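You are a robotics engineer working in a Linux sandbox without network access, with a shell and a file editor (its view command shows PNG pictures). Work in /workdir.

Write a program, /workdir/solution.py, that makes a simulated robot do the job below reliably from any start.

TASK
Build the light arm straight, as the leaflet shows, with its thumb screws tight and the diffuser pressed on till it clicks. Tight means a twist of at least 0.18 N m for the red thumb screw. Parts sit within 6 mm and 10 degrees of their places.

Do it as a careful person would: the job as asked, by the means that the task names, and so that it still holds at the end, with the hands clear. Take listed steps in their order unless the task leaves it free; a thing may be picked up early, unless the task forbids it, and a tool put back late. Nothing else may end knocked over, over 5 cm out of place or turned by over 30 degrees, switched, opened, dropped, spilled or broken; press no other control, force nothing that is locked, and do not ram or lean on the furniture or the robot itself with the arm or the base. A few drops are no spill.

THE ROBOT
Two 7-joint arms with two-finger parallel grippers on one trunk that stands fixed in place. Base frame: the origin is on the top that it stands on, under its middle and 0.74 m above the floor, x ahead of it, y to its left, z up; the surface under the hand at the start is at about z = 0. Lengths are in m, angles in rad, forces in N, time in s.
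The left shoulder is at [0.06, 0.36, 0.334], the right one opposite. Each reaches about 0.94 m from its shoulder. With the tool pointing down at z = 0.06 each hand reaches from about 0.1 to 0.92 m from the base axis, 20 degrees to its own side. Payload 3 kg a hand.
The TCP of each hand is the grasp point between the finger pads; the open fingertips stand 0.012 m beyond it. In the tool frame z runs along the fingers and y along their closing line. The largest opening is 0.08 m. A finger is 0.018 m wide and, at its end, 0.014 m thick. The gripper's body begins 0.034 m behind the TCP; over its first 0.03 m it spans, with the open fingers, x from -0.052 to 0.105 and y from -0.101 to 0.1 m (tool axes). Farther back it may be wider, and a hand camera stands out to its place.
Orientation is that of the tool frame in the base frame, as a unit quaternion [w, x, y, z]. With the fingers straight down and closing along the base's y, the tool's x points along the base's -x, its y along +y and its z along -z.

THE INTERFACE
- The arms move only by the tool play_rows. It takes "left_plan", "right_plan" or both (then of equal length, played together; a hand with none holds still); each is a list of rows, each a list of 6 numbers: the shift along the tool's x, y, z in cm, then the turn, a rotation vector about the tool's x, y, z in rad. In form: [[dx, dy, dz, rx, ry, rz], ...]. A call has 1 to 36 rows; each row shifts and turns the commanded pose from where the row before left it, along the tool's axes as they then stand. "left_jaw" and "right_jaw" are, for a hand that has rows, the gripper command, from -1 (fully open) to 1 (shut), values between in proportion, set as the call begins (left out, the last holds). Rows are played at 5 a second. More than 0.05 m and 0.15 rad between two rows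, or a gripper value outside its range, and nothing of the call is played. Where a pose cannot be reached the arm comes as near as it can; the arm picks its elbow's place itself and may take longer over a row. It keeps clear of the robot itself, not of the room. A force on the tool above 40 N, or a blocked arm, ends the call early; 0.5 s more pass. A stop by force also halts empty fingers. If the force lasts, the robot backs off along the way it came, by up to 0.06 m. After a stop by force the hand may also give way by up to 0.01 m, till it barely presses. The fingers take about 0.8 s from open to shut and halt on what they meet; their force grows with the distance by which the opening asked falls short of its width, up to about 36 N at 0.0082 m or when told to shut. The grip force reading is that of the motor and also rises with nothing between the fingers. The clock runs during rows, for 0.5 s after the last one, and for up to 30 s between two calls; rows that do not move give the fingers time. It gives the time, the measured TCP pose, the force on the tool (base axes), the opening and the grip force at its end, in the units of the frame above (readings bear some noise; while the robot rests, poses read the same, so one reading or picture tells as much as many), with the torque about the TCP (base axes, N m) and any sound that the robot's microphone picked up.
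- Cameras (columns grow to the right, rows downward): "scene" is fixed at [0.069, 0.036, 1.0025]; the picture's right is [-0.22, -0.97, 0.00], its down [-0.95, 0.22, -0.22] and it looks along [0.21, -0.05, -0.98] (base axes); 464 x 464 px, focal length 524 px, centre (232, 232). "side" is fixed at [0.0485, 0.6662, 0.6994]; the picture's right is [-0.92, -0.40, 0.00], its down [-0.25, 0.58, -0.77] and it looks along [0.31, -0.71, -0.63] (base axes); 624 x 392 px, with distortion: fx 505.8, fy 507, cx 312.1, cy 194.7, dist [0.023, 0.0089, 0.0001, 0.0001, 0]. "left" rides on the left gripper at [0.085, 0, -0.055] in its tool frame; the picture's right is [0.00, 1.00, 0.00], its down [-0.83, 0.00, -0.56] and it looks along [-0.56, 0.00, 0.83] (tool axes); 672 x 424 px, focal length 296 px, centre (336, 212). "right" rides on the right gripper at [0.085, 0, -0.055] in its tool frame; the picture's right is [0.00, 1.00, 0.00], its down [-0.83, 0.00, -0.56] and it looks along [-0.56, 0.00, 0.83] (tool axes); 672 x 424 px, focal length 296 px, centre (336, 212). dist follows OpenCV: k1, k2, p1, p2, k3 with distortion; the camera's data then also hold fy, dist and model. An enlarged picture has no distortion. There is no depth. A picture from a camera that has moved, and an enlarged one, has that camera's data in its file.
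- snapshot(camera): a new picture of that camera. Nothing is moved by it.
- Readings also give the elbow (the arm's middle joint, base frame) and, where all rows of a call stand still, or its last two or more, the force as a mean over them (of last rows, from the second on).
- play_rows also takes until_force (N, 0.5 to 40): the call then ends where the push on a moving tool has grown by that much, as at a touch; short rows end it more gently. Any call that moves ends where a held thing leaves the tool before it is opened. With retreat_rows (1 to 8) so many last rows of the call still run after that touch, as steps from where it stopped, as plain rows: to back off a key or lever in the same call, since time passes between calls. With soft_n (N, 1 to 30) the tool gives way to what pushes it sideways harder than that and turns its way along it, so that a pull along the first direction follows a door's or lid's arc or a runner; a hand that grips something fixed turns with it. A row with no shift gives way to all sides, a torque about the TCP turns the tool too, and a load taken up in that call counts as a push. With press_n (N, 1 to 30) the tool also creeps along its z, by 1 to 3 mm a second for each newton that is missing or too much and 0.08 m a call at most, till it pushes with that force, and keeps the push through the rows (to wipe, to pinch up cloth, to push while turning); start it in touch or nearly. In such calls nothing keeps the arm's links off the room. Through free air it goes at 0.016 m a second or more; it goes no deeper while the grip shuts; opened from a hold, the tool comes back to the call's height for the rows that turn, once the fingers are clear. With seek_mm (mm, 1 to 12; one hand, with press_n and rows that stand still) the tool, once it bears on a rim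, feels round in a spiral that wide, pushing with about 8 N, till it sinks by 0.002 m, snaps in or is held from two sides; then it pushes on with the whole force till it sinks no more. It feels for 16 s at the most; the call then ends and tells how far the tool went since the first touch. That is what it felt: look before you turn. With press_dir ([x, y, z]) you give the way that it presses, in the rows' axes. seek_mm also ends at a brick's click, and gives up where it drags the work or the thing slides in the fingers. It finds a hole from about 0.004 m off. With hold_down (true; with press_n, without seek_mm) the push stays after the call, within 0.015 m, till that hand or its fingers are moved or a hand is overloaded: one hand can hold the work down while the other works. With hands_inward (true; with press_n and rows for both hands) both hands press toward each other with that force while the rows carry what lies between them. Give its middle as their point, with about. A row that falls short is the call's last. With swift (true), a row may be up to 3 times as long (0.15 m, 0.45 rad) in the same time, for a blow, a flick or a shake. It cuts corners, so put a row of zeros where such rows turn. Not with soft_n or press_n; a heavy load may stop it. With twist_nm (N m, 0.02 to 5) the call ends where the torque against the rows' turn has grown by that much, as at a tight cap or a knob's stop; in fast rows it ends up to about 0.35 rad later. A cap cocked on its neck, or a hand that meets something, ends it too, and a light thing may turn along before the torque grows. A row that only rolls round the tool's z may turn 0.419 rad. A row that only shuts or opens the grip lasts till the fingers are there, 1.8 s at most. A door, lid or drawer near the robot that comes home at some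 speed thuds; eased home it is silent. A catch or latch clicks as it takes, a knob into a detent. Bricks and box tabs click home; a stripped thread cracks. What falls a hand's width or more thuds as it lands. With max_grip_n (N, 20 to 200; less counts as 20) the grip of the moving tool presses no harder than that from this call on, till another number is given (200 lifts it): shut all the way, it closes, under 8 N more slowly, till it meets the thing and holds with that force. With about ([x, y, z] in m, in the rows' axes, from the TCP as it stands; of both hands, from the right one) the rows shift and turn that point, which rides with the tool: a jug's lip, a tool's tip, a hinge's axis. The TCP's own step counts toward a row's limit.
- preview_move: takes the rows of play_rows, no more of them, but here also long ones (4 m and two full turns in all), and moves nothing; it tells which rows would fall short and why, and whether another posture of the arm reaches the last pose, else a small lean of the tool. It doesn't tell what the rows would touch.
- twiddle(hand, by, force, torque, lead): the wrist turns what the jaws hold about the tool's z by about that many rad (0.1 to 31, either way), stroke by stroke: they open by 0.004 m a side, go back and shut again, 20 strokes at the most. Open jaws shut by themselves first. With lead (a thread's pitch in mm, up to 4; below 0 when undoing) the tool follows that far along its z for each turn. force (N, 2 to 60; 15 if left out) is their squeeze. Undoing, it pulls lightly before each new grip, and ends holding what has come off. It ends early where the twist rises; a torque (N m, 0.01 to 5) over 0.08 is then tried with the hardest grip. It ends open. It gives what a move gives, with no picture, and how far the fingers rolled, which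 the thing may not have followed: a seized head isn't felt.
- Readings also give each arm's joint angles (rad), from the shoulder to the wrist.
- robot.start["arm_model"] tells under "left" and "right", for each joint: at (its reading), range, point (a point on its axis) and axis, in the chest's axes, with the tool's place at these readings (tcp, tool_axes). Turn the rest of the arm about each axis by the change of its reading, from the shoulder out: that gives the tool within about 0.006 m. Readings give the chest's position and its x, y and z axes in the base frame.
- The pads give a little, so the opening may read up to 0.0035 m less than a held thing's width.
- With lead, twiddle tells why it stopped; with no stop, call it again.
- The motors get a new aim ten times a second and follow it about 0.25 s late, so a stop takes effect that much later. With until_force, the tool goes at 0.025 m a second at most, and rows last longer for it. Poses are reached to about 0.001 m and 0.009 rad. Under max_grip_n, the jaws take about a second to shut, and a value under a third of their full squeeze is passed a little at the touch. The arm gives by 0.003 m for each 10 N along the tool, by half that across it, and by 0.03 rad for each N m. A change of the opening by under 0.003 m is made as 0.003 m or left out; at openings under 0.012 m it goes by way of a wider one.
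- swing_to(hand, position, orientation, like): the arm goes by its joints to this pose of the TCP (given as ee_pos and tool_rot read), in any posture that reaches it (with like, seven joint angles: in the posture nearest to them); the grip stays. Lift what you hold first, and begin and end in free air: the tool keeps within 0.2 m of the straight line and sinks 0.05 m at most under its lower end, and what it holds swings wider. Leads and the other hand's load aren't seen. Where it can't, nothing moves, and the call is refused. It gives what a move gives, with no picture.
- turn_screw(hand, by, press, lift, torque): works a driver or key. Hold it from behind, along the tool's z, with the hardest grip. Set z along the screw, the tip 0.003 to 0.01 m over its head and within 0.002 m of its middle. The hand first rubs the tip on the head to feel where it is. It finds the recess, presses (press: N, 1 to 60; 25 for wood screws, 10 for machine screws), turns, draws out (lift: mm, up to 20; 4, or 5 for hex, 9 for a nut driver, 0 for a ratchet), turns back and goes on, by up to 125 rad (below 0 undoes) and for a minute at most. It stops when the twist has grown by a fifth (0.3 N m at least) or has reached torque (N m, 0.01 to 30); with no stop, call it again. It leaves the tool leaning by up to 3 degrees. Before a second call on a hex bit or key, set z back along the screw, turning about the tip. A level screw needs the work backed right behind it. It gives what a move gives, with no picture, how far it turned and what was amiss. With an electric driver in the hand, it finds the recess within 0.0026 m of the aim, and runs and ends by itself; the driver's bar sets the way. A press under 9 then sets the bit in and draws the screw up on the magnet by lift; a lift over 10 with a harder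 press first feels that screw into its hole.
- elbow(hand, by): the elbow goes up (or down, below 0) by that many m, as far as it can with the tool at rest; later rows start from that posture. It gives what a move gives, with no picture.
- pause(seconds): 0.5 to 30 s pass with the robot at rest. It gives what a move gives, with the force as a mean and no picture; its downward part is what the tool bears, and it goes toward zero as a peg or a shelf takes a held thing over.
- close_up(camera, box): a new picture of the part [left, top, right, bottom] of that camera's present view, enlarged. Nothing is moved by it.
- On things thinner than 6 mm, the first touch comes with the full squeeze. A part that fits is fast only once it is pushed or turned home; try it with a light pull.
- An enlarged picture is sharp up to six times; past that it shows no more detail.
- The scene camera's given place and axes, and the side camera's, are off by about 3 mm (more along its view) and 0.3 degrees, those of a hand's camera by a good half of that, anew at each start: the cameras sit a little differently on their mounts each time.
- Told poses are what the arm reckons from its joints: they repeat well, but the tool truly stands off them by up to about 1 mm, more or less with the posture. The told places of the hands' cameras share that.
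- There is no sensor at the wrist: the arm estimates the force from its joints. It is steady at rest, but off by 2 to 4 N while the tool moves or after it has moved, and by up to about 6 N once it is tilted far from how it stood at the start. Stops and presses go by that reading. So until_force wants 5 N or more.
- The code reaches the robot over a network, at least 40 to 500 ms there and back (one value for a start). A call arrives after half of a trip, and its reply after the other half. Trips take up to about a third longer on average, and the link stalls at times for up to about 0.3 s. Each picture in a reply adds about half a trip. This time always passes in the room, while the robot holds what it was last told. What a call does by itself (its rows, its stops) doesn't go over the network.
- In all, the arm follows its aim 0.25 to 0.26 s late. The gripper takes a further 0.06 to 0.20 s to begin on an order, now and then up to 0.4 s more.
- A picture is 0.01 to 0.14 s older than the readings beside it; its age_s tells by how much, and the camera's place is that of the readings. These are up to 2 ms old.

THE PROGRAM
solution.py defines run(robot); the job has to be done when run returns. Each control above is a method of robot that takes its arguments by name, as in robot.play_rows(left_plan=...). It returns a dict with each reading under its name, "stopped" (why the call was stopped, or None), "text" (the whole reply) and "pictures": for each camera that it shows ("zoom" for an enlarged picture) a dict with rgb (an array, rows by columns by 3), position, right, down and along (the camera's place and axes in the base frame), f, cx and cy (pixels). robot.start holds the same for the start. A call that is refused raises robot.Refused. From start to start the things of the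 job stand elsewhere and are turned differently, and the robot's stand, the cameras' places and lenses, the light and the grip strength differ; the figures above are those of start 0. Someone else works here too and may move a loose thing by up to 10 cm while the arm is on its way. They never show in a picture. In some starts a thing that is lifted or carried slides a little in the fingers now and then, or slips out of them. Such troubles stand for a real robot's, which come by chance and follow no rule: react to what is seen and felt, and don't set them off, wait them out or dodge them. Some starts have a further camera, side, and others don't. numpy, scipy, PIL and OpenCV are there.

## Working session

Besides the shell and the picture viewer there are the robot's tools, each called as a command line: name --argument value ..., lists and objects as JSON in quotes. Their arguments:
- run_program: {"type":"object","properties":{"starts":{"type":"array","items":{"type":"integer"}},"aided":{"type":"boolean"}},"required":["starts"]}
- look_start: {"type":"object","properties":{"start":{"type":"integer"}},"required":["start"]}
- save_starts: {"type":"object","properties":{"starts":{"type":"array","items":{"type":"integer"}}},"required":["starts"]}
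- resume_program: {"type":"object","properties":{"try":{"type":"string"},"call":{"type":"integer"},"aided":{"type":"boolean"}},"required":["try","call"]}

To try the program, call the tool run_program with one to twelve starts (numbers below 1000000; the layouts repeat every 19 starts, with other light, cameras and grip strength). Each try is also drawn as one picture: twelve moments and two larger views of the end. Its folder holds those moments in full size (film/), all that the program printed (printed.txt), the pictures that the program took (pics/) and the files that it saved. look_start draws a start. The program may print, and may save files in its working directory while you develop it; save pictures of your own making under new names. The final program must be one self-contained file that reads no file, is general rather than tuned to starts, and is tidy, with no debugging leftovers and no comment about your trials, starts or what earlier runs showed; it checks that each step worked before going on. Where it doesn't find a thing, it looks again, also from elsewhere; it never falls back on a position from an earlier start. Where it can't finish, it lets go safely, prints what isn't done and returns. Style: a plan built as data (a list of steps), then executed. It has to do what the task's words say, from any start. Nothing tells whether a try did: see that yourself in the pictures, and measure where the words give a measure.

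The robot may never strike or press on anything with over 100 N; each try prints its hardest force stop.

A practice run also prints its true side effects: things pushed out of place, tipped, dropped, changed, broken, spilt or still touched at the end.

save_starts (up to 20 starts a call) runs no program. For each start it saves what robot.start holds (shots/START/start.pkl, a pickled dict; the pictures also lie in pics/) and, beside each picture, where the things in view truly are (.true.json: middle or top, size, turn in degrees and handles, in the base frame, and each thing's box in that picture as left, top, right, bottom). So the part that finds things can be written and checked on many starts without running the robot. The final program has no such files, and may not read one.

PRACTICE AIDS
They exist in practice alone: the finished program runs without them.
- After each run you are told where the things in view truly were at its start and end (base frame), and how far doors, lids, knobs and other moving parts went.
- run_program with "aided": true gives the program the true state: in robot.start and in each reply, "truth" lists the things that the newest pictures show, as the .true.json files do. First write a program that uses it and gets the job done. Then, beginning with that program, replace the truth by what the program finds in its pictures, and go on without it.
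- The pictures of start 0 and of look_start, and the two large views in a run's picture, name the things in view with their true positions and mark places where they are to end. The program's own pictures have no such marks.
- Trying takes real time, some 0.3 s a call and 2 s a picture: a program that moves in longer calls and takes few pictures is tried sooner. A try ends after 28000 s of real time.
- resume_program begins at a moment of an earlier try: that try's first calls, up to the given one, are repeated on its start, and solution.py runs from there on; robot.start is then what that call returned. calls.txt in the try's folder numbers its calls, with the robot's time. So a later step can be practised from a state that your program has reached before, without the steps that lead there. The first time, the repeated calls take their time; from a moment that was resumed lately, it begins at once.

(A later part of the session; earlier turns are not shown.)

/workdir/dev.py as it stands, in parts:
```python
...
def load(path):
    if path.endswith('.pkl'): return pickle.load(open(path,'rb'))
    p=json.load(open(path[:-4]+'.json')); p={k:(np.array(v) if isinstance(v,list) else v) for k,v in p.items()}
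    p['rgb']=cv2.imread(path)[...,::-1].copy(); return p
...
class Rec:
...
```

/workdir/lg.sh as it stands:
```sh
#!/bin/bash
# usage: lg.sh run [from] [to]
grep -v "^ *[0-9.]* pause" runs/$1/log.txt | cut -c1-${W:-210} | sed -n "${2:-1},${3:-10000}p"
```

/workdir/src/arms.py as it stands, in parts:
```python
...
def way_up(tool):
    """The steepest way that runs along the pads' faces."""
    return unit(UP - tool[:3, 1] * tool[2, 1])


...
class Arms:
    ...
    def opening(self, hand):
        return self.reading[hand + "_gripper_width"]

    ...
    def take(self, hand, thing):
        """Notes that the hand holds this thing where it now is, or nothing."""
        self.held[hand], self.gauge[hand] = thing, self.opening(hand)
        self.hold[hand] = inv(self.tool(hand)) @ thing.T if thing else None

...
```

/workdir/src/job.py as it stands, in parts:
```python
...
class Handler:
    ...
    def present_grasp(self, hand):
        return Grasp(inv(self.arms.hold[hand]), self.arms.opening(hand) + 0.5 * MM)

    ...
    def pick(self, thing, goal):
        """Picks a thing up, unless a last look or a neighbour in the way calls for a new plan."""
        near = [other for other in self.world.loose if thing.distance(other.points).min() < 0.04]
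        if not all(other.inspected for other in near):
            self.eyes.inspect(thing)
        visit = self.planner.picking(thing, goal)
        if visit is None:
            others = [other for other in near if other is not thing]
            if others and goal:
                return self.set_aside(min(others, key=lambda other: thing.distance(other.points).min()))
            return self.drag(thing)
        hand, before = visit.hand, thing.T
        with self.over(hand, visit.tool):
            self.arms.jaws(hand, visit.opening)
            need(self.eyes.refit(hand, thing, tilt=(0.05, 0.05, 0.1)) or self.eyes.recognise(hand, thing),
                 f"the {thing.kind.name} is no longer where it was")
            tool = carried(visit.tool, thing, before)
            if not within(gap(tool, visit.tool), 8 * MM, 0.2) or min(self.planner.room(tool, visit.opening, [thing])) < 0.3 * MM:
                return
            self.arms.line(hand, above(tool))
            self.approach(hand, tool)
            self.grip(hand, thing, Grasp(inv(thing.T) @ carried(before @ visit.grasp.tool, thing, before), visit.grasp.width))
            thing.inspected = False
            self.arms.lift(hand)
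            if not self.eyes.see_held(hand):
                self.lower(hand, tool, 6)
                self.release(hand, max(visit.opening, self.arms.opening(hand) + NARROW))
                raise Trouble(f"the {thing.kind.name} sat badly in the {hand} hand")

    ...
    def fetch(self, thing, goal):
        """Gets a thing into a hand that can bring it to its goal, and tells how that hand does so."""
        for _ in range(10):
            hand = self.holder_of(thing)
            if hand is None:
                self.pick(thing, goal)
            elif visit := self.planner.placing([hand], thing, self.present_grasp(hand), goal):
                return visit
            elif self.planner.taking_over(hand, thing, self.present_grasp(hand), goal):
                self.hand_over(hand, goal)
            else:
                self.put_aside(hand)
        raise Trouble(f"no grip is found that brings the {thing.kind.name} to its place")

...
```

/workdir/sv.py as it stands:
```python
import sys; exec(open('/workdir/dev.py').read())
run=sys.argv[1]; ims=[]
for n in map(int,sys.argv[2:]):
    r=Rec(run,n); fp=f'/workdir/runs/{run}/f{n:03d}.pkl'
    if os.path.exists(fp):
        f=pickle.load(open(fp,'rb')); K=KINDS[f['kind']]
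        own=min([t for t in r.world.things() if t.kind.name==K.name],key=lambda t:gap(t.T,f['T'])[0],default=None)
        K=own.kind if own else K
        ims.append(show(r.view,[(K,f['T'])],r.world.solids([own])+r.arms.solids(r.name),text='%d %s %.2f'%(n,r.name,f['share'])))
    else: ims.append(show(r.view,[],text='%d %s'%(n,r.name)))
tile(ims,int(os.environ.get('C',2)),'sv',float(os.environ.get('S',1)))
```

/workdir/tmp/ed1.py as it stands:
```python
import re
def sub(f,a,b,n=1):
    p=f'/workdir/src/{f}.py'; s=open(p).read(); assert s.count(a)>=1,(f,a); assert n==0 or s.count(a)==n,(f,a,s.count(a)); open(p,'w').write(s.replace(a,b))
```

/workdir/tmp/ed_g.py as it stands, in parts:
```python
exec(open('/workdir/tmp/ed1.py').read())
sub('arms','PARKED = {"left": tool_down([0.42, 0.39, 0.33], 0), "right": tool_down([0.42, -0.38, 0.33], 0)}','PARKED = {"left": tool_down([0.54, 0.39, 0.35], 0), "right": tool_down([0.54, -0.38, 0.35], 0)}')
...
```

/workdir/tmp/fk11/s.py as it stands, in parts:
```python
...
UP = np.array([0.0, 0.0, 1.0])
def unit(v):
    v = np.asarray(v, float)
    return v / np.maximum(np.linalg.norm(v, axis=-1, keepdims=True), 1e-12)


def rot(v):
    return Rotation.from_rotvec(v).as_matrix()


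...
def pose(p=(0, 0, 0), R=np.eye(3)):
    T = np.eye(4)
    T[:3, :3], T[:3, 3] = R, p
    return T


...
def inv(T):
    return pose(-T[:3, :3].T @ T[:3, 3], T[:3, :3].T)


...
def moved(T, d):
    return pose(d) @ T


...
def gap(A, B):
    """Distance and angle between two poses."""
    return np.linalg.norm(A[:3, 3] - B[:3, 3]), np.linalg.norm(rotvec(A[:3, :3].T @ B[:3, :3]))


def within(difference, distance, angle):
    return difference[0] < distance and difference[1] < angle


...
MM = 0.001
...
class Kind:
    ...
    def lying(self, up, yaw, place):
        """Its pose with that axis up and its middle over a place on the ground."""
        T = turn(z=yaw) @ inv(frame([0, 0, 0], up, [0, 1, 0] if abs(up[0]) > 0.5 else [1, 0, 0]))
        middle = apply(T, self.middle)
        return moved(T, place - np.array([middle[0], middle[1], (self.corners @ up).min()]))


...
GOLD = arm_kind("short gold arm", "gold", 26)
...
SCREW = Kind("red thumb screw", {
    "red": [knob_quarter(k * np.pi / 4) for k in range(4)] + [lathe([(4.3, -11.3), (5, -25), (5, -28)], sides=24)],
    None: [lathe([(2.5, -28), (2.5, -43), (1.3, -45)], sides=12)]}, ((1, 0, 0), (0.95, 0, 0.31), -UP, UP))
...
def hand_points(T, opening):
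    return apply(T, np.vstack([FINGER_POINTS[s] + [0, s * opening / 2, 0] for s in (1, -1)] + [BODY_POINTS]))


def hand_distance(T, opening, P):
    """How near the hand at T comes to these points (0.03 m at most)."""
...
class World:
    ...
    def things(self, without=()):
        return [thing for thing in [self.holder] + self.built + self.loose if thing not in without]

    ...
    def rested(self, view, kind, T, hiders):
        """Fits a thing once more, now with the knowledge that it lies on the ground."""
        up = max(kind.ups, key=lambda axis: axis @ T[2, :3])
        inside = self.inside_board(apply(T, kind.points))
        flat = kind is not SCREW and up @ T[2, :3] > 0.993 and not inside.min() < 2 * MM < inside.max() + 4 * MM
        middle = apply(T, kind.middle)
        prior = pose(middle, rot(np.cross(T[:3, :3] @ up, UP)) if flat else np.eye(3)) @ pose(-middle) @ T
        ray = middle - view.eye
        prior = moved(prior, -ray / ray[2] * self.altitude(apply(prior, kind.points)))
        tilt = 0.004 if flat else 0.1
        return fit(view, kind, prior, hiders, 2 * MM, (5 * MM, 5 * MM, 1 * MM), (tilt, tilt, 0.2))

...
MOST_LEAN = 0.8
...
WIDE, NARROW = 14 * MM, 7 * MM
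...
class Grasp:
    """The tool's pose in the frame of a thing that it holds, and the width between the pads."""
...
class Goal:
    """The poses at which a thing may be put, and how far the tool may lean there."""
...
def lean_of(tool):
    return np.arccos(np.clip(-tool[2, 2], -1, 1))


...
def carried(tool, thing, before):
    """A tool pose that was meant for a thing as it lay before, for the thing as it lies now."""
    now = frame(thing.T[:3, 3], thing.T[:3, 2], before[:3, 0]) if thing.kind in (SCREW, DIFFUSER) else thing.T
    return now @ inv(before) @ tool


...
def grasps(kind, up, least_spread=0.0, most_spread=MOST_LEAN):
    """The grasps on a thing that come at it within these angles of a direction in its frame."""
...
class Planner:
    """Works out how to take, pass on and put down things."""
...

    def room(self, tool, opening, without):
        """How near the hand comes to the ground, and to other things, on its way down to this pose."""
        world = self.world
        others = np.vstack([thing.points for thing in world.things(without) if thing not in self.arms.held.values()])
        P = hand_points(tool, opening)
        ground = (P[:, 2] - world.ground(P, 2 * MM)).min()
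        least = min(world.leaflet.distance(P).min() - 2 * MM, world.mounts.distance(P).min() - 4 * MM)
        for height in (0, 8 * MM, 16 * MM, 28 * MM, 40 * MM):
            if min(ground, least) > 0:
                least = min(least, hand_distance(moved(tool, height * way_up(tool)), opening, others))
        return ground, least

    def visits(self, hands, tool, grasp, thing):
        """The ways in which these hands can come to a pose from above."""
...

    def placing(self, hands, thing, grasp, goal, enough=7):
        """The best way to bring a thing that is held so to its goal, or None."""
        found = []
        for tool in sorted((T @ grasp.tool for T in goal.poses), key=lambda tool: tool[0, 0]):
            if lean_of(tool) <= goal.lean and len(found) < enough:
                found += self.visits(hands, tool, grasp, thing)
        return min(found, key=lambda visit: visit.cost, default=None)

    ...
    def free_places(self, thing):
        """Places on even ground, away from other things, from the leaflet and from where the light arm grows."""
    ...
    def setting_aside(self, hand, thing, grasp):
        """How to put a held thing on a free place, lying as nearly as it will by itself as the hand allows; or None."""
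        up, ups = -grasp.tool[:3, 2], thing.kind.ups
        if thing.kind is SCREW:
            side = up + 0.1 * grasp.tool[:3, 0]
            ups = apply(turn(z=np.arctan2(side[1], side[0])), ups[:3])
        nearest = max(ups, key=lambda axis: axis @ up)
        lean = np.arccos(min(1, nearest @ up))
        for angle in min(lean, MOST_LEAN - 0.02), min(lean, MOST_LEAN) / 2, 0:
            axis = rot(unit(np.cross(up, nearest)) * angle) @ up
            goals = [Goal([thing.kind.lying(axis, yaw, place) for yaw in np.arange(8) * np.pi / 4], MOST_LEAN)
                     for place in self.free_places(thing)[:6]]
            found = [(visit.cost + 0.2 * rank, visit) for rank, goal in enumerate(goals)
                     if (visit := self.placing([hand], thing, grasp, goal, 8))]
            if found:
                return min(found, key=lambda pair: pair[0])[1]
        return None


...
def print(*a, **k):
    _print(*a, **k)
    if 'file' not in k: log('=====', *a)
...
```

```bash
cd /workdir; W=230 ./lg.sh 022_start39 | grep -v "head pan" | awk '/Done: slide the long blue/{f=1} /Done: stand the first/{f=0} f' | cut -c1-215 | head -120
```

```text
===== Done: slide the long blue arm into the grip
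SURVEY
    99.9 swing_to left {} -> [540.2 390.8 350.1] F[-0.3, 0.5, 0.7] w 0.0290 gf 0 q[ 0.01 -0.21 -0.08  2.26 -0.01  1.1  -0.05] (1.3s)
  view 19 scene f 741
     identify red thumb screw 0.84 [396.73 -28.41  21.1 ] yaw -37.52 up [ 0.991 -0.131  0.025]
     identify red thumb screw 0.87 [475.63  34.37  14.5 ] yaw 107.73 up [0.986 0.154 0.059]
     identify short gold arm 0.90 [282.87 -71.09  10.66] yaw -20.69 up [0.086 0.223 0.971]
     identify video lamp 0.00 None
     identify video lamp 0.46 [ 453.71 -180.82    8.62] yaw 87.50 up [-0.031  0.004  1.   ]
     identify white diffuser 0.98 [ 342.11 -136.45   13.24] yaw -0.91 up [-0.226 -0.05   0.973]
  view 20 scene f 707
     identify red thumb screw 0.93 [ 430.47 -284.8    16.97] yaw -107.60 up [0.821 0.456 0.344]
     identify video lamp 0.91 [ 454.24 -180.79    8.2 ] yaw 105.07 up [-0.009  0.003  1.   ]
SURVEYED thumb [387. -49.  21.]; thumb [453.  36.  13.]; gold [281. -73.  19.]; diffuser [ 344. -136.   21.]; thumb [ 444. -301.    9.]; lamp [ 457. -193.   18.] [2.6s cpu]
INSPECT red thumb screw [396.73 -28.41  21.1 ] yaw -37.52 up [ 0.991 -0.131  0.025]
   106.7 swing_to left {} -> [387.6  -8.4 119.8] F[-1.1, -0.3, 1.2] w 0.0290 gf 0 q[ 0.58  0.23  0.25  2.42 -0.12  0.5  -0.64] (1.6s)
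  view 21 left f 1175
     identify red thumb screw 0.98 [398.03 -28.35  20.95] yaw -26.93 up [ 0.982 -0.187  0.018]
INSPECTED [1.0s cpu]
MEETING left 5 spread 120 [-0.   -0.87 -0.5 ] [0.1s cpu]
PICKING red thumb screw goal: left tool [386.9 -56.4  27.3] z [ 0.19  0.48 -0.86] y [ 0.93 -0.37 -0.  ] lean 31 open 17 cost 2.95 | grasp [  6.8  -1.3 -30. ] z [-0.85  0.16  0.5 ] w 10.0 [4.2s cpu]
   114.3 swing_to left {} -> [387.3 -55.6 115.3] F[0.5, -1.1, 1.0] w 0.0290 gf 0 q[ 0.89  0.46  0.15  2.03 -0.56  1.09 -0.55] (3.4s)
   115.3 play_rows left {'left_plan': 1, 'left_jaw': 0.575} -> [386.5 -55.8 115.2] F[0.9, -1.0, 1.1] w 0.0170 gf 0  (0.6s)
  view 22 left f 1374
REFIT True red thumb screw share 0.92 (1) [398.   -28.6   20.35] yaw -34.47 up [ 0.985 -0.169  0.038] moved [-0.17 -0.17 -1.06] 1.6deg [0.1s cpu]
   117.4 play_rows left {'left_plan': 1} -> [386.8 -55.8 115.3] F[1.2, -0.9, 1.7] w 0.0170 gf 0  (0.7s)
   121.5 play_rows left {'left_plan': 4, 'until_force': 10} -> [386.8 -55.8  26.6] F[-0.4, -0.4, 1.2] w 0.0170 gf 0  (3.3s)
   122.4 play_rows left {'left_plan': 2} -> [386.8 -55.9  26.7] F[-0.3, -0.8, 1.3] w 0.0170 gf 0  (0.9s)
   123.4 play_rows left {'left_plan': 2} -> [386.7 -56.4  26. ] F[0.2, -0.5, 1.3] w 0.0170 gf 0  (0.7s)
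   124.3 play_rows left {'left_plan': 1, 'left_jaw': 1.0, 'max_grip_n': 200} -> [386.7 -56.4  26. ] F[0.2, -0.4, 1.2] w 0.0000 gf 34  (0.6s)
   125.3 play_rows left {'left_plan': 1, 'left_jaw': 0.575} -> [386.7 -56.4  26. ] F[0.2, -0.5, 1.2] w 0.0170 gf 0  (0.6s)
   127.5 play_rows left {'left_plan': 8} -> [386.3 -56.6 114.3] F[1.1, -0.7, 0.4] w 0.0170 gf 0  (1.3s)
===== Trying to stand the first thumb screw in its joint: the left hand did not get hold of the red thumb screw
SURVEY
   130.4 swing_to left {} -> [540.7 389.2 350.5] F[-0.9, -0.2, 1.3] w 0.0170 gf 0 q[ 0.03 -0.21 -0.09  2.26 -0.02  1.09 -0.04] (2.0s)
  view 23 scene f 741
     identify red thumb screw 0.89 [312.45  34.41  22.98] yaw -60.34 up [0.959 0.009 0.284]
     identify red thumb screw 0.86 [475.73  34.24  14.44] yaw 108.82 up [0.991 0.125 0.053]
     identify short gold arm 0.90 [282.89 -71.08  10.58] yaw -20.69 up [0.083 0.224 0.971]
     identify video lamp 0.00 None
     identify video lamp 0.46 [ 453.73 -180.83    8.5 ] yaw 87.16 up [-0.032  0.007  0.999]
     identify white diffuser 0.98 [ 342.13 -136.44   13.22] yaw -1.02 up [-0.225 -0.049  0.973]
  view 24 scene f 707
     identify red thumb screw 0.93 [ 430.47 -284.8    17.03] yaw -107.76 up [0.819 0.459 0.345]
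     identify video lamp 0.92 [ 454.28 -180.78    8.14] yaw 105.19 up [-0.008  0.003  1.   ]
SURVEYED thumb [324.  16.  17.]; thumb [453.  36.  13.]; gold [282. -73.  19.]; diffuser [ 344. -136.   21.]; thumb [ 444. -301.    9.]; lamp [ 458. -193.   18.] [2.7s cpu]
INSPECT red thumb screw [312.45  34.41  22.98] yaw -60.34 up [0.959 0.009 0.284]
   137.4 swing_to right {} -> [324.2 -23.  119.2] F[-0.3, -1.4, -1.1] w 0.0302 gf 0 q[ 0.44  0.09  0.45  2.63 -0.11  0.43 -0.58] (1.9s)
  view 25 right f 1122
     identify red thumb screw 0.97 [314.86  35.19  22.64] yaw -103.41 up [0.915 0.282 0.29 ]
INSPECTED [0.9s cpu]
MEETING left 8 spread 100 [-0.71 -0.59 -0.39] [0.1s cpu]
MEETING right 8 spread 100 [-0.    0.92 -0.39] [0.1s cpu]
MEETING left 9 spread 100 [-0.71 -0.59 -0.39] [0.1s cpu]
MEETING right 9 spread 100 [-0.71  0.59 -0.39] [0.1s cpu]
MEETING left 9 spread 100 [-0.71 -0.59 -0.39] [0.1s cpu]
MEETING right 9 spread 100 [-0.    0.92 -0.39] [0.1s cpu]
MEETING left 7 spread 90 [-0.68 -0.57 -0.47] [0.1s cpu]
MEETING right 7 spread 90 [-0.68  0.57 -0.47] [0.1s cpu]
MEETING left 9 spread 90 [-0.68 -0.57 -0.47] [0.1s cpu]
MEETING right 10 spread 90 [ 0.36  0.3  -0.88] [0.1s cpu]
MEETING left 9 spread 90 [-0.68 -0.57 -0.47] [0.1s cpu]
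MEETING right 10 spread 90 [-0.68  0.57 -0.47] [0.1s cpu]
PICKING red thumb screw goal: right tool [328.8  14.1  23.3] z [-0.16  0.24 -0.96] y [-0.84 -0.55 -0.  ] lean 17 open 17 cost 2.51 | grasp [  7.6   2.4 -24. ] z [-0.96 -0.29 -0.  ] w 10.0 [13.0s cpu]
   155.2 swing_to right {} -> [328.7  13.4 114.7] F[-0.4, -1.2, -1.1] w 0.0302 gf 0 q[ 0.68  0.16  0.26  2.56  0.63  0.4  -1.81] (8.7s)
   156.2 play_rows right {'right_plan': 1, 'right_jaw': 0.575} -> [328.7  13.9 114.8] F[-0.8, -1.3, -1.0] w 0.0173 gf 0  (0.6s)
  view 26 right f 1088
REFIT True red thumb screw share 0.94 (1) [314.93  34.77  22.91] yaw -102.31 up [0.915 0.28  0.291] moved [ 0.31 -0.25  0.25] 0.8deg [0.1s cpu]
   158.3 play_rows right {'right_plan': 1} -> [328.8  14.  114.8] F[-0.8, -1.0, -0.7] w 0.0173 gf 0  (0.7s)
   162.3 play_rows right {'right_plan': 4, 'until_force': 10} -> [329.1  13.7  37.5] F[-1.0, -0.5, -0.4] w 0.0173 gf 0  (3.1s)
         >> stopped in row 4 (right hand): the force on the tool changed by as much as was asked; the commanded pose now lies on the row's line, as far along as the tool got
         stopped: stopped in row 4 (right hand): the force on the tool changed by as much as was asked; the commanded pose now lies on the row's line, as far along as the tool got
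   164.2 play_rows right {'right_plan': 7} -> [328.2  13.1 115.3] F[-0.7, -1.0, -2.6] w 0.0173 gf 0  (1.6s)
===== Trying to stand the first thumb screw in its joint: the right hand met something
SURVEY
   167.5 swing_to right {} -> [ 539.9 -380.7  349.6] F[0.6, 0.0, -1.0] w 0.0173 gf 0 q[-0.04 -0.21 -0.01  2.26  0.    1.09 -0.04] (2.6s)
  view 27 scene f 741
     identify red thumb screw 0.91 [313.49  34.82  23.41] yaw -56.13 up [ 0.954 -0.012  0.3  ]
     identify red thumb screw 0.86 [475.84  34.45  13.69] yaw 99.31 up [0.992 0.124 0.028]
     identify short gold arm 0.90 [282.85 -71.12  10.81] yaw -20.70 up [0.086 0.222 0.971]
     identify video lamp 0.00 None
     identify video lamp 0.45 [ 453.9  -180.81    8.49] yaw 87.61 up [-0.027 -0.001  1.   ]
     identify white diffuser 0.98 [ 342.14 -136.38   13.18] yaw 4.25 up [-0.23  -0.018  0.973]
  view 28 scene f 707
     identify red thumb screw 0.93 [ 430.44 -284.82   17.19] yaw -107.44 up [0.816 0.459 0.351]
     identify video lamp 0.91 [ 454.25 -180.78    8.18] yaw 105.07 up [-0.009  0.003  1.   ]
SURVEYED thumb [325.  17.  17.]; thumb [453.  36.  13.]; gold [281. -73.  19.]; diffuser [ 344. -136.   21.]; thumb [ 444. -301.    9.]; lamp [ 458. -193.   18.] [2.6s cpu]
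INSPECT red thumb screw [313.49  34.82  23.41] yaw -56.13 up [ 0.954 -0.012  0.3  ]
   175.1 swing_to left {} -> [345.1  50.8 119.3] F[0.4, 0.8, 1.4] w 0.0170 gf 0 q[ 0.5   0.07  0.31  2.66 -0.05  0.42 -1.23] (2.2s)
  view 29 left f 1428
     identify red thumb screw 0.97 [314.93  34.27  23.71] yaw -90.20 up [0.928 0.182 0.324]
INSPECTED [1.0s cpu]
MEETING left 8 spread 100 [-0.39 -0.84 -0.39] [0.1s cpu]
MEETING right 8 spread 100 [-0.39  0.84 -0.39] [0.1s cpu]
MEETING left 9 spread 100 [-0.71 -0.59 -0.39] [0.1s cpu]
MEETING right 9 spread 100 [-0.    0.54 -0.84] [0.1s cpu]
MEETING left 9 spread 100 [-0.39 -0.84 -0.39] [0.1s cpu]
MEETING right 9 spread 100 [-0.71  0.59 -0.39] [0.1s cpu]
MEETING left 7 spread 90 [-0.   -0.47 -0.88] [0.1s cpu]
MEETING right 7 spread 90 [-0.68  0.57 -0.47] [0.1s cpu]
MEETING left 9 spread 90 [-0.   -0.88 -0.47] [0.1s cpu]
MEETING right 10 spread 90 [-0.68  0.57 -0.47] [0.1s cpu]
MEETING left 9 spread 90 [-0.68 -0.57 -0.47] [0.1s cpu]
MEETING right 10 spread 90 [ 0.36  0.3  -0.88] [0.1s cpu]
PICKING red thumb screw goal: left tool [327.9  12.6  23.5] z [-0.17  0.28 -0.95] y [0.86 0.51 0.  ] lean 19 open 17 cost 1.74 | grasp [  7.9   1.5 -24. ] z [-0.98 -0.19 -0.  ] w 10.0 [11.6s cpu]
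   191.6 swing_to left {} -> [328.   12.9 114.6] F[0.7, -0.8, 0.4] w 0.0170 gf 0 q[ 0.67  0.23  0.25  2.37 -0.12  0.88 -0.02] (9.6s)
   192.4 play_rows left {'left_plan': 1, 'left_jaw': 0.575} -> [328.   12.8 114.7] F[0.6, -0.8, 0.4] w 0.0170 gf 0  (0.5s)
  view 30 left f 1423
REFIT True red thumb screw share 0.96 (1) [314.79  34.77  23.77] yaw -89.48 up [0.929 0.18  0.322] moved [0.08 0.62 0.1 ] 0.7deg [0.2s cpu]
   194.5 play_rows left {'left_plan': 1} -> [327.9  12.8 114.7] F[0.6, -0.2, 0.6] w 0.0170 gf 0  (0.6s)
   198.6 play_rows left {'left_plan': 4, 'until_force': 10} -> [329.3  11.7  40.6] F[0.2, -1.0, 12.3] w 0.0060 gf 0  (3.6s)
         >> stopped in row 4 (left hand): the force on the tool changed by as much as was asked; the commanded pose now lies on the row's line, as far along as the tool got
         stopped: stopped in row 4 (left hand): the force on the tool changed by as much as was asked; the commanded pose now lies on the row's line, as far along as the tool got
   200.5 play_rows left {'left_plan': 7} -> [327.9  12.8 111.7] F[-0.4, -0.4, 0.6] w 0.0173 gf 0  (2.1s)
===== Trying to stand the first thumb screw in its joint: the left hand met something
SURVEY
   202.4 swing_to left {} -> [540.  391.6 350.9] F[-0.7, 0.0, 0.4] w 0.0173 gf 0 q[ 0.04 -0.21 -0.1   2.26 -0.02  1.1  -0.05] (1.2s)
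  view 31 scene f 741
     identify red thumb screw 0.93 [297.22  20.74  23.65] yaw -33.65 up [ 0.948 -0.017  0.318]
     identify red thumb screw 0.86 [475.81  34.35  14.16] yaw 106.32 up [0.99  0.131 0.048]
```

```bash
cd /workdir; C=2 S=0.9 python3 sv.py 022_start39 25 26 27 30; ls runs/022_start39 | grep -v pkl | head -20
```

```text
calls.txt
film
film.png
log.txt
pics
printed.txt
solution.py
```

View /workdir/tmp/sv.png

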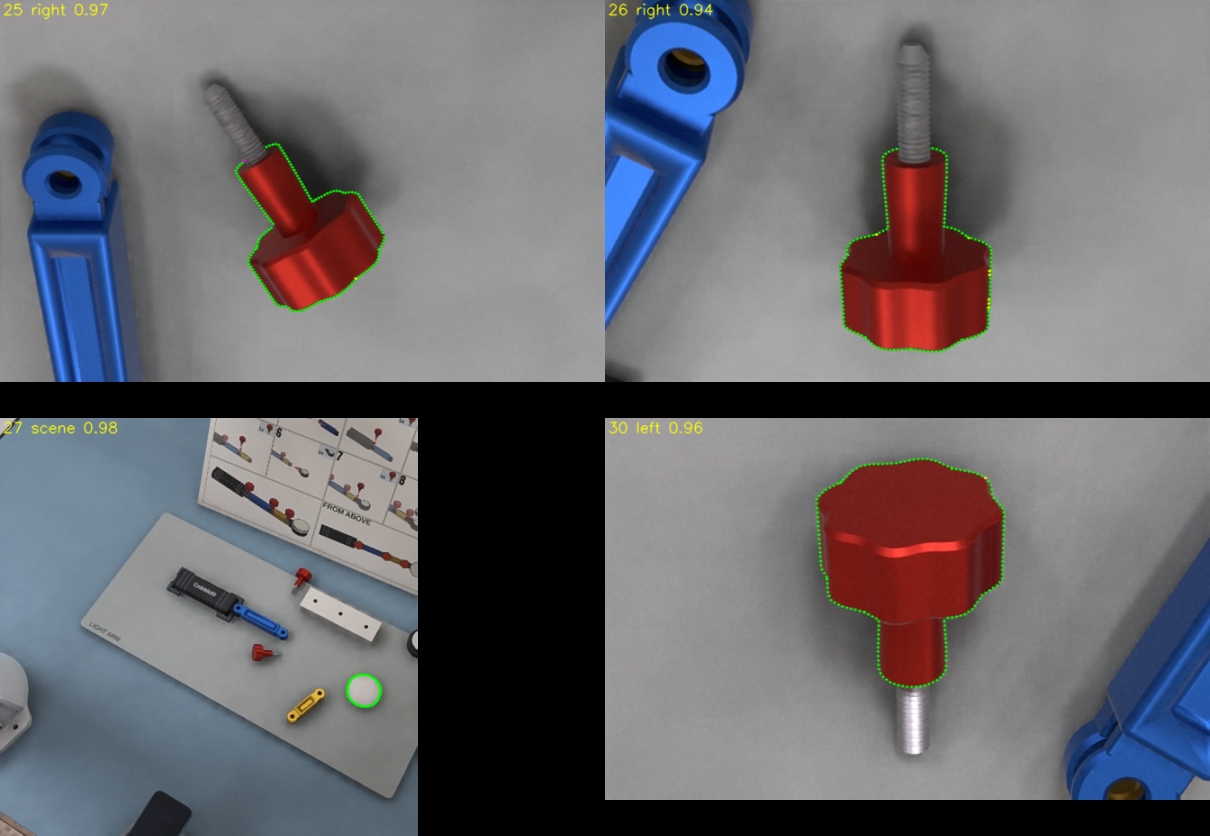

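```bash
cd /workdir; echo "### 54"; W=230 ./lg.sh 022_start54 | grep -v "head pan\|identify" | grep -B32 -A30 "===== Trying" | cut -c1-215
```

```text
### 54
  1168.4 twiddle right {'by': 20, 'torque': 0.27, 'lead': 0.8} -> [314.3  10.   52. ] F[1.6, -0.9, 0.8] w 0.0388 gf 0  (67.3s)
         >> fingers rolled: 3.648
         >> strokes: 4
         >> stopped: the twist at the wrist rose to the torque asked for
         stopped: the twist at the wrist rose to the torque asked for
  1170.2 play_rows right {'right_plan': 6} -> [314.1   9.6 115. ] F[1.5, 1.5, -3.0] w 0.0388 gf 0  (1.3s)
  view 105 right f 797
REFIT True video lamp share 0.82 (1) [314.95 -29.16   8.  ] yaw -89.22 up [ 0.    -0.001  1.   ] moved [ 0.35 -0.02 -0.  ] 0.1deg [0.1s cpu]
  view 106 right f 1232
REFIT True red thumb screw share 0.96 (1) [314.64  10.62  52.91] yaw -27.05 up [-0.004  0.001  1.   ] moved [ 0.43 -0.18 -0.17] 27.1deg [0.2s cpu]
===== Done: tighten the third thumb screw
SURVEY
  1175.5 swing_to right {} -> [ 539.8 -380.4  350.2] F[1.9, 0.5, -0.8] w 0.0388 gf 0 q[-0.06 -0.22  0.01  2.26  0.    1.09 -0.04] (1.7s)
  view 107 scene f 1009
  view 108 scene f 1056
SURVEYED diffuser [135. -66.  13.] [0.6s cpu]
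INSPECT white diffuser [134.11 -64.46   5.46] yaw -3.50 up [-0.163  0.17   0.972]
  1181.4 swing_to left {} -> [482.3 245.7 252.5] F[1.1, -1.8, 0.2] w 0.0224 gf 0 q[ 0.12 -0.13  0.22  2.41 -0.22  1.04 -0.45] (1.6s)
  1183.8 swing_to left {} -> [175.4 -65.1 120.2] F[-1.1, 0.7, -1.2] w 0.0224 gf 0 q[ 0.38  0.17  0.88  2.59 -0.31  0.46 -1.62] (1.4s)
  view 109 left f 1119
INSPECTED [0.8s cpu]
PICKING white diffuser goal: left tool [133.7 -67.4  15.5] z [ 0.01 -0.   -1.  ] y [-0.02 -1.    0.  ] lean 0 open 62 cost 0.88 | grasp [ 1.4 -0.1 13.7] z [-0.17  0.01 -0.98] w 48.0 [3.3s cpu]
  1190.8 swing_to left {} -> [244.1 -87.5 142.9] F[-1.6, -0.4, -1.2] w 0.0224 gf 0 q[ 0.22  0.22  0.93  2.49 -0.62  0.49 -1.53] (4.0s)
  1192.3 swing_to left {} -> [133.3 -67.7 114.7] F[0.0, -0.9, 0.5] w 0.0224 gf 0 q[-0.04  0.58  1.32  2.54 -0.98  0.7  -1.07] (1.2s)
  1193.6 play_rows left {'left_plan': 1, 'left_jaw': -0.55} -> [133.3 -67.8 114.6] F[-0.1, -0.9, 0.4] w 0.0615 gf 0  (0.9s)
  view 110 left f 1337
REFIT True white diffuser share 0.97 (6) [134.49 -67.65  -0.03] yaw 2.81 up [-0.004 -0.003  1.   ] moved [ 1.26 -0.19 -1.65] 10.6deg [0.2s cpu]
  1196.2 play_rows left {'left_plan': 2} -> [135.6 -67.3 115.4] F[-0.1, -0.4, 1.0] w 0.0615 gf 0  (1.1s)
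  1201.2 play_rows left {'left_plan': 5, 'until_force': 10} -> [135.9 -66.9  14.1] F[-0.3, 0.0, -1.0] w 0.0615 gf 0  (3.6s)
         >> stopped in row 5 (left hand): the force on the tool passed its limit at 40 N (the readings are from after the stop); the commanded pose is now the measured one
         stopped: stopped in row 5 (left hand): the force on the tool passed its limit at 40 N (the readings are from after the stop); the commanded pose is now the measured one
  1203.6 play_rows left {'left_plan': 9} -> [135.6 -66.7 114.4] F[-0.6, -0.3, -1.1] w 0.0615 gf 0  (1.8s)
===== Trying to set the diffuser on the lamp: the left hand met something
SURVEY
  1205.5 swing_to left {} -> [ 307.1 -131.6  296.3] F[-2.8, -1.4, 0.1] w 0.0615 gf 0 q[ 0.21  0.07  1.01  2.13 -0.5   1.   -0.7 ] (1.4s)
  1208.0 swing_to left {} -> [540.1 390.5 349.8] F[-1.1, -0.7, -0.5] w 0.0615 gf 0 q[-0.16 -0.21  0.09  2.26  0.02  1.09 -0.08] (2.0s)
  view 111 scene f 1009
  view 112 scene f 1056
SURVEYED diffuser [135. -66.  13.] [0.7s cpu]
INSPECT white diffuser [134.12 -64.43   5.47] yaw -1.21 up [-0.153  0.181  0.971]
  1213.7 swing_to left {} -> [499.8 258.3 309.1] F[-1.4, 0.2, -2.1] w 0.0615 gf 0 q[-0.07 -0.22  0.37  2.35 -0.2   1.1  -0.78] (1.5s)
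  1215.8 swing_to left {} -> [424.1  54.  195. ] F[-1.1, -0.6, -0.1] w 0.0615 gf 0 q[ 0.18  0.03  0.55  2.42 -0.16  0.75 -1.13] (1.3s)
  1217.9 swing_to left {} -> [169.7 -85.2 120.3] F[-2.8, -0.9, -1.0] w 0.0615 gf 0 q[ 0.33  0.26  0.94  2.52 -0.44  0.51 -2.03] (1.2s)
  view 113 left f 1107
INSPECTED [0.9s cpu]
PICKING white diffuser goal: left tool [134.1 -66.8  15.7] z [ 0. -0. -1.] y [-0.48 -0.88  0.  ] lean 0 open 62 cost 1.33 | grasp [ 0.   0.  16.1] z [ 0.  0. -1.] w 48.0 [3.9s cpu]
  1225.7 swing_to left {} -> [205.3 -57.9 110.2] F[1.2, 0.4, 0.3] w 0.0615 gf 0 q[-0.04  0.46  1.18  2.5  -0.7   0.65 -1.71] (3.4s)
  1226.9 swing_to left {} -> [133.7 -67.1 114.9] F[-2.7, 0.6, -1.4] w 0.0615 gf 0 q[-0.05  0.6   1.33  2.54 -1.    0.71 -1.55] (0.7s)
  1227.9 play_rows left {'left_plan': 1, 'left_jaw': -0.55} -> [133.9 -67.1 114.8] F[-2.4, 1.0, -1.5] w 0.0615 gf 0  (0.6s)
  view 114 left f 1285
REFIT True white diffuser share 0.98 (1) [134.14 -66.66  -0.55] yaw 1.20 up [-0.008  0.003  1.   ] moved [ 0.14  0.14 -0.18] 0.7deg [0.1s cpu]
  1230.2 play_rows left {'left_plan': 1} -> [134.  -67.  114.8] F[-3.0, 1.5, -1.7] w 0.0615 gf 0  (0.6s)
  1234.8 play_rows left {'left_plan': 4, 'until_force': 10} -> [133.8 -66.7  15.1] F[-1.4, 0.6, -1.0] w 0.0615 gf 0  (2.9s)
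  1236.4 play_rows left {'left_plan': 1, 'left_jaw': 1.0, 'max_grip_n': 20} -> [133.7 -66.8  15.1] F[-1.4, 0.5, -0.7] w 0.0466 gf 17  (1.4s)
  1238.9 play_rows left {'left_plan': 9} -> [133.7 -66.3 114. ] F[-1.0, -0.6, -1.2] w 0.0466 gf 16  (2.9s)
  view 115 left f 687
HELD True white diffuser share 0.96 (1) [133.47 -67.54  98.94] yaw 1.06 up [-0.004 -0.001  1.   ] moved [-0.15 -1.23  0.84] 0.1deg hold [ 0.47  1.14 15.26] axis [-0.002  0.001 -1.   ] [0.1s cpu]
FETCHED left tool [314.2 -30.1  37.3] z [ 0. -0. -1.] y [ 0.86  0.51 -0.  ] lean 0 open 61 cost 0.45 | grasp [ 0.2  1.2 15.3] z [-0.  0. -1.] w 47.1 [5.1s cpu]
  1242.5 swing_to left {} -> [294.3 -76.3 141.7] F[-1.3, 1.4, -1.5] w 0.0466 gf 17 q[ 0.39  0.21  0.67  2.44 -0.46  0.53 -0.64] (3.3s)
  1244.3 swing_to left {} -> [314.4 -30.5 115.2] F[-0.6, -0.6, -0.3] w 0.0466 gf 17 q[ 0.67  0.18  0.3   2.52 -0.12  0.46  0.04] (2.9s)
  view 116 left f 922
REFIT True video lamp share 0.87 (1) [315.27 -30.34   8.35] yaw -89.03 up [ 0.002 -0.     1.   ] moved [ 0.28 -1.12  0.32] 0.2deg [0.1s cpu]
  view 117 left f 680
```

```bash
cd /workdir; for r in 49 56; do echo "### $r"; W=330 ./lg.sh 022_start$r | grep -v "head pan\|identify\|  view" | grep -B9 "===== Trying" | cut -c1-300; done
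```

```text
### 49
INSPECT video lamp [ 265.41 -269.31   -0.02] yaw 8.03 up [-0.  0.  1.]
   774.7 swing_to left {} -> [452.5 -19.7 245.5] F[-1.5, -1.2, 1.3] w 0.0220 gf 0 q[ 0.69  0.1   0.09  2.19 -0.1   0.86 -0.06] (4.2s)
   776.2 swing_to left {} -> [ 253.2 -230.1  120.5] F[-2.5, -2.7, 1.3] w 0.0220 gf 0 q[ 0.98  0.52  0.29  1.94 -0.22  0.7  -0.17] (1.3s)
INSPECTED [1.4s cpu]
PICKING video lamp goal: left tool [ 233.  -273.    19.1] z [-0.17 -0.02 -0.98] y [-0.13  0.99  0.  ] lean 10 open 30 cost 1.03 | grasp [-35.    0.   18.4] z [-0.17  0.   -0.98] w 16.0 [3.4s cpu]
   784.9 swing_to left {} -> [ 311.7 -243.4  133.2] F[-1.0, -0.8, 0.8] w 0.0220 gf 0 q[ 0.94  0.6   0.24  1.76 -0.02  0.84  0.86] (6.2s)
   786.4 swing_to left {} -> [ 232.7 -273.5  114.9] F[-1.4, -0.7, 0.5] w 0.0220 gf 0 q[1.05 0.64 0.25 1.76 0.04 0.8  1.36] (1.3s)
   787.8 swing_to left {} -> [ 233.2 -273.2  114.7] F[-1.8, 0.1, 0.8] w 0.0220 gf 0 q[ 0.81  0.69  0.51  1.76 -0.21  0.81  1.51] (1.2s)
   788.9 swing_to left {} -> [ 233.  -273.2  115.1] F[-1.6, -0.2, 0.5] w 0.0220 gf 0 q[ 0.72  0.74  0.63  1.75 -0.32  0.83  1.58] (0.9s)
===== Trying to slide the lamp into the gold arm: the left arm finds no way there
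### 56
    73.7 play_rows right {'right_plan': 9} -> [ 451.4 -255.   114.5] F[1.8, -0.3, -0.2] w 0.0294 gf 0  (1.7s)
INSPECT long blue arm [187.35 220.71  11.48] yaw 34.45 up [-0.088 -0.027  0.996]
    75.9 swing_to right {} -> [ 348.  -197.3   94.8] F[1.5, -2.3, -0.3] w 0.0294 gf 0 q[ 0.42  0.01  0.1   2.78 -0.05  0.6  -0.55] (1.4s)
    77.7 swing_to right {} -> [208.1 186.9 119.8] F[0.1, -2.3, -0.7] w 0.0294 gf 0 q[ 0.98  0.4   0.33  2.15 -0.23  0.62 -0.63] (1.5s)
INSPECTED [2.4s cpu]
PICKING long blue arm goal: right tool [208.1 234.3  24.7] z [-0.28 -0.18 -0.94] y [ 0.56 -0.83 -0.01] lean 20 open 29 cost 1.14 | grasp [24.9  0.  16.7] z [-0.34  0.   -0.94] w 15.4 [7.5s cpu]
    93.1 swing_to right {} -> [208.8 233.7 115. ] F[1.9, -1.9, -0.4] w 0.0294 gf 0 q[ 0.96  0.64  0.35  1.74  0.01  1.05 -2.47] (7.0s)
    94.3 swing_to right {} -> [209.  233.9 115.3] F[2.0, -2.1, -0.6] w 0.0294 gf 0 q[ 1.08  0.62  0.21  1.74  0.11  1.06 -2.54] (0.7s)
    96.0 swing_to right {} -> [208.9 233.9 115.3] F[0.7, -2.0, -2.4] w 0.0294 gf 0 q[ 0.7   0.74  0.66  1.73 -0.23  1.08 -2.32] (1.2s)
===== Trying to slide the long blue arm into the grip: the right arm finds no way there
--
SURVEYED thumb [404. 193.  14.]; thumb [431. 149.  15.]; blue [188. 221.  21.]; lamp [168. 127.  19.]; thumb [ 345. -249.   13.]; gold [ 452. -255.    9.]; diffuser [ 159. -156.   19.] [2.8s cpu]
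INSPECT long blue arm [187.48 220.35  11.87] yaw 34.36 up [-0.085 -0.069  0.994]
   109.9 swing_to right {} -> [393.6 101.1 236.6] F[2.1, 0.7, 0.0] w 0.0294 gf 0 q[ 0.64  0.13  0.31  2.21 -0.05  0.68 -0.48] (2.2s)
   111.4 swing_to right {} -> [208.1 185.5 120. ] F[2.0, -2.0, -0.2] w 0.0294 gf 0 q[ 0.98  0.4   0.32  2.16 -0.23  0.61 -0.63] (0.9s)
INSPECTED [2.2s cpu]
PICKING long blue arm goal: right tool [208.3 234.1  24.7] z [-0.28 -0.18 -0.94] y [-0.56  0.83  0.01] lean 20 open 29 cost 1.36 | grasp [24.9  0.  16.7] z [-0.34  0.   -0.94] w 15.4 [7.2s cpu]
   126.3 swing_to right {} -> [208.6 233.8 115.6] F[-1.1, -1.5, -1.9] w 0.0294 gf 0 q[1.01 0.63 0.3  1.74 0.05 1.05 0.64] (7.7s)
   127.7 swing_to right {} -> [209.4 233.3 114.9] F[1.1, 0.3, -1.1] w 0.0294 gf 0 q[ 0.74  0.72  0.61  1.74 -0.19  1.06  0.8 ] (0.9s)
   129.0 swing_to right {} -> [209.1 233.1 115.2] F[0.6, 0.2, -0.4] w 0.0294 gf 0 q[ 0.56  0.83  0.83  1.73 -0.4   1.11  0.92] (0.8s)
===== Trying to slide the long blue arm into the grip: the right arm finds no way there
--
   613.7 swing_to left {} -> [437.7 -51.5 208.6] F[-1.1, -0.6, 1.3] w 0.0228 gf 0 q[ 0.78  0.28  0.06  1.99 -0.04  1.07  1.08] (1.9s)
   615.5 swing_to left {} -> [ 449.2 -254.1  115.8] F[-0.5, -0.9, 1.0] w 0.0228 gf 0 q[ 1.06  0.81 -0.07  1.43  0.06  0.91  1.76] (1.5s)
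   616.8 play_rows left {'left_plan': 1, 'left_jaw': 0.2649999999999999} -> [ 449.1 -254.   115.1] F[-0.7, -0.8, 0.7] w 0.0297 gf 0  (1.0s)
REFIT True short gold arm share 0.92 (1) [ 450.91 -256.52    0.32] yaw 44.70 up [-0.016  0.021  1.   ] moved [ 1.35 -2.24  0.72] 1.5deg [0.1s cpu]
   619.0 play_rows left {'left_plan': 1} -> [ 452.  -257.2  114.4] F[-1.4, -1.9, 0.9] w 0.0297 gf 0  (0.8s)
   623.6 play_rows left {'left_plan': 4, 'until_force': 10} -> [ 451.5 -256.4   15.4] F[-1.1, -1.9, 1.7] w 0.0297 gf 0  (4.1s)
   624.9 play_rows left {'left_plan': 1, 'left_jaw': 1.0, 'max_grip_n': 200} -> [ 451.1 -256.1   15. ] F[-1.2, -0.9, 1.4] w 0.0000 gf 25  (0.9s)
   626.1 play_rows left {'left_plan': 1, 'left_jaw': 0.25749999999999995} -> [ 451.1 -256.1   14.9] F[-1.4, -1.0, 1.4] w 0.0300 gf 0  (0.9s)
   628.5 play_rows left {'left_plan': 9} -> [ 452.3 -257.4  114.7] F[-0.8, -1.4, -0.4] w 0.0300 gf 0  (2.1s)
===== Trying to slide the short gold arm into the blue one: the left hand did not get hold of the short gold arm
--
   635.4 swing_to left {} -> [539.3 390.1 350.1] F[-0.9, -0.8, -0.6] w 0.0300 gf 0 q[ 0.04 -0.22 -0.09  2.26 -0.02  1.09 -0.05] (1.6s)
SURVEYED thumb [431. 149.  15.]; lamp [169. 127.  19.]; thumb [ 345. -249.   13.]; diffuser [ 160. -157.   17.]; gold [ 451. -257.    9.] [2.8s cpu]
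INSPECT short gold arm [ 450.91 -256.52    0.32] yaw 44.70 up [-0.016  0.021  1.   ]
   643.4 swing_to left {} -> [514.   -1.2 341. ] F[1.2, -2.3, -0.9] w 0.0300 gf 0 q[ 0.39  0.02  0.35  2.06 -0.32  0.94  0.31] (3.2s)
   645.3 swing_to left {} -> [ 417.4 -236.   120.1] F[-2.0, -2.0, 0.2] w 0.0300 gf 0 q[ 0.9   0.71  0.15  1.6  -0.14  0.85  0.59] (1.4s)
   648.9 swing_to left {} -> [ 405.  -178.8  171.5] F[-0.8, -0.2, -0.4] w 0.0300 gf 0 q[ 0.83  0.55  0.18  1.69 -0.06  1.08  0.54] (1.7s)
   650.7 swing_to left {} -> [561.7 234.5 357.6] F[-1.4, -2.5, 0.0] w 0.0300 gf 0 q[ 0.35 -0.08 -0.15  2.08  0.15  1.2   0.14] (1.4s)
   652.8 swing_to left {} -> [540.  389.7 350.5] F[-0.5, -3.4, -0.1] w 0.0300 gf 0 q[ 0.03 -0.21 -0.09  2.26 -0.02  1.1  -0.05] (1.4s)
   656.1 swing_to right {} -> [ 471.3 -290.4  119.9] F[1.4, -0.2, 1.1] w 0.0380 gf 0 q[ 0.13  0.05  0.04  2.68 -0.    0.41 -1.92] (2.6s)
===== Trying to slide the short gold arm into the blue one: the short gold arm is no longer where it was
```

```bash
cd /workdir; cat > tmp/e.py <<'E'
exec(open('tmp/ed1.py').read())
sub('grasps','''    def room(self, tool, opening, without):
        """How near the hand comes to the ground, and to other things, on its way down to this pose."""
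        world = self.world
        others = np.vstack([thing.points for thing in world.things(without) if thing not in self.arms.held.values()])
        P = hand_points(tool, opening)
        ground = (P[:, 2] - world.ground(P, 2 * MM)).min()
''','''    def ground_gap(self, tool, opening):
        P = hand_points(tool, opening)
        return (P[:, 2] - self.world.ground(P, 2 * MM)).min()

    def off_ground(self, tool, opening, most):
        """The pose raised, by this much at most, till the fingertips are clear of the ground."""
        return moved(tool, np.clip(1.7 * MM - self.ground_gap(tool, opening), 0, most) * UP)

    def room(self, tool, opening, without):
        """How near the hand comes to the ground, and to other things, on its way down to this pose."""
        world = self.world
        others = np.vstack([thing.points for thing in world.things(without) if thing not in self.arms.held.values()])
        P, ground = hand_points(tool, opening), self.ground_gap(tool, opening)
''')
sub('grasps','''    def placing(self, hands, thing, grasp, goal, enough=7):
        """The best way to bring a thing that is held so to its goal, or None."""
        found = []
        for tool in sorted((T @ grasp.tool for T in goal.poses), key=lambda tool: tool[0, 0]):
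            if lean_of(tool) <= goal.lean and len(found) < enough:
                found += self.visits(hands, tool, grasp, thing)
''','''    def placing(self, hands, thing, grasp, goal, enough=7, drop=0.0):
        """The best way to bring a thing that is held so to its goal, or to this drop above it at most; or None."""
        found = []
        for tool in sorted((T @ grasp.tool for T in goal.poses), key=lambda tool: tool[0, 0]):
            if lean_of(tool) <= goal.lean and len(found) < enough:
                found += self.visits(hands, self.off_ground(tool, grasp.width + WIDE, drop), grasp, thing)
''')
sub('grasps','''        for angle in min(lean, MOST_LEAN - 0.02), min(lean, MOST_LEAN) / 2, 0:
            axis = rot(unit(np.cross(up, nearest)) * angle) @ up
            goals = [Goal([thing.kind.lying(axis, yaw, place) for yaw in np.arange(8) * np.pi / 4], MOST_LEAN)
                     for place in self.free_places(thing)[:6]]
            found = [(visit.cost + 0.2 * rank, visit) for rank, goal in enumerate(goals)
                     if (visit := self.placing([hand], thing, grasp, goal, 8))]
            if found:
''','''        for drop, angle in product((2.5 * MM, 12 * MM), (min(lean, MOST_LEAN - 0.02), min(lean, MOST_LEAN) / 2, 0)):
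            axis, found = rot(unit(np.cross(up, nearest)) * angle) @ up, []
            for place in self.free_places(thing):
                goal = Goal([thing.kind.lying(axis, yaw, place) for yaw in np.arange(8) * np.pi / 4], MOST_LEAN)
                if len(found) < 4 and (visit := self.placing([hand], thing, grasp, goal, 8, drop)):
                    found.append((visit.cost + 0.3 * len(found), visit))
            if found:
''')
sub('job','''self.planner.placing([hand], thing, self.present_grasp(hand), goal):''','''self.planner.placing([hand], thing, self.present_grasp(hand), goal, drop=2.5 * MM):''')
sub('job','''            tool = carried(visit.tool, thing, before)
            if not within(gap(tool, visit.tool), 8 * MM, 0.2) or min(self.planner.room(tool, visit.opening, [thing])) < 0.3 * MM:
                return
''','''            tool = self.planner.off_ground(carried(visit.tool, thing, before), visit.opening, 3 * MM)
            if not within(gap(tool, visit.tool), 8 * MM, 0.13) or min(self.planner.room(tool, visit.opening, [thing])) < 0.5 * MM:
                return
''')
sub('world','''up @ T[2, :3] > 0.993 and''','''up @ T[2, :3] > 0.95 and''')
E
python3 tmp/e.py; cat > tmp/t.py <<'E'
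exec(open('/workdir/dev.py').read())
r=Rec('022_start53',14); w=r.world; a=r.arms
g=[t for t in w.loose if t.kind is GOLD][0]; g.T=pickle.load(open('runs/022_start53/f014.pkl','rb'))['T']; a.take('right',g)
p=Planner(a,w)
grasp=Grasp(inv(a.hold['right']),a.opening('right')+0.5*MM)
t=time.time(); v=p.setting_aside('right',g,grasp); print(v.tool[:3,3],v.cost,time.time()-t)
r=Rec('022_start39',30); w=r.world; a=r.arms
f=pickle.load(open('runs/022_start39/f030.pkl','rb')); s=min([t for t in w.loose if t.kind is SCREW],key=lambda t:gap(t.T,f['T'])[0]); s.T=f['T']
p=Planner(a,w); up=s.T[2,:3]
for gr in grasps(SCREW,up):
    if gr.width>11*MM or gr.tool[2,0]<0: continue
    tool=s.T@gr.tool
    m=[min(hand_distance(moved(tool,h*way_up(tool)),gr.width+sp,s.points) for h in np.arange(0,25,4)*MM) for sp in (NARROW,WIDE)]
    if m[1]>1*MM and p.ground_gap(tool,0.024)>1.2*MM: print(np.round(gr.tool[:3,3]*1000,1),np.round(gr.tool[:3,2],2),'lean %.0f'%np.degrees(lean_of(tool)),np.round(np.array(m)*1000,1),np.round([p.room(tool,gr.width+sp,[s])[1]*1000 for sp in (NARROW,WIDE)],1))
E
python3 tmp/t.py
```

```text
[0.2708 0.286  0.0219] 0.6542055833221601 1.622450828552246
[  5.5   1.1 -21.9] [-0.92 -0.18 -0.34] lean 1 [0.4 1.5] [6.1 3.9]
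[  7.4   1.4 -21.3] [-0.92 -0.18 -0.34] lean 1 [0.4 1.5] [6.2 3.9]
[  7.7   1.5 -22.6] [-0.97 -0.19 -0.17] lean 9 [0.7 1.5] [5.5 3.6]
[  7.9   1.5 -24. ] [-0.98 -0.19 -0.  ] lean 19 [1.1 1.5] [4.5 2.9]
[  7.7   1.5 -25.4] [-0.97 -0.19  0.17] lean 29 [1.2 1.9] [3.2 1.9]
[  6.8   1.3 -22. ] [-0.85 -0.17 -0.5 ] lean 11 [-0.1  1.5] [5.3 3.1]
[  5.5   1.1 -23.9] [-0.92 -0.18 -0.34] lean 1 [1.5 2.5] [4.9 2.7]
[  7.4   1.4 -23.3] [-0.92 -0.18 -0.34] lean 1 [1.5 2.5] [4.9 2.7]
[  7.7   1.5 -24.6] [-0.97 -0.19 -0.17] lean 9 [2.  2.9] [4.3 2.8]
[  7.9   1.5 -26. ] [-0.98 -0.19 -0.  ] lean 19 [2.  3.3] [4.  1.9]
[  7.4   1.4 -24.7] [-0.92 -0.18  0.34] lean 39 [0.4 1.5] [2.1 1.1]
```

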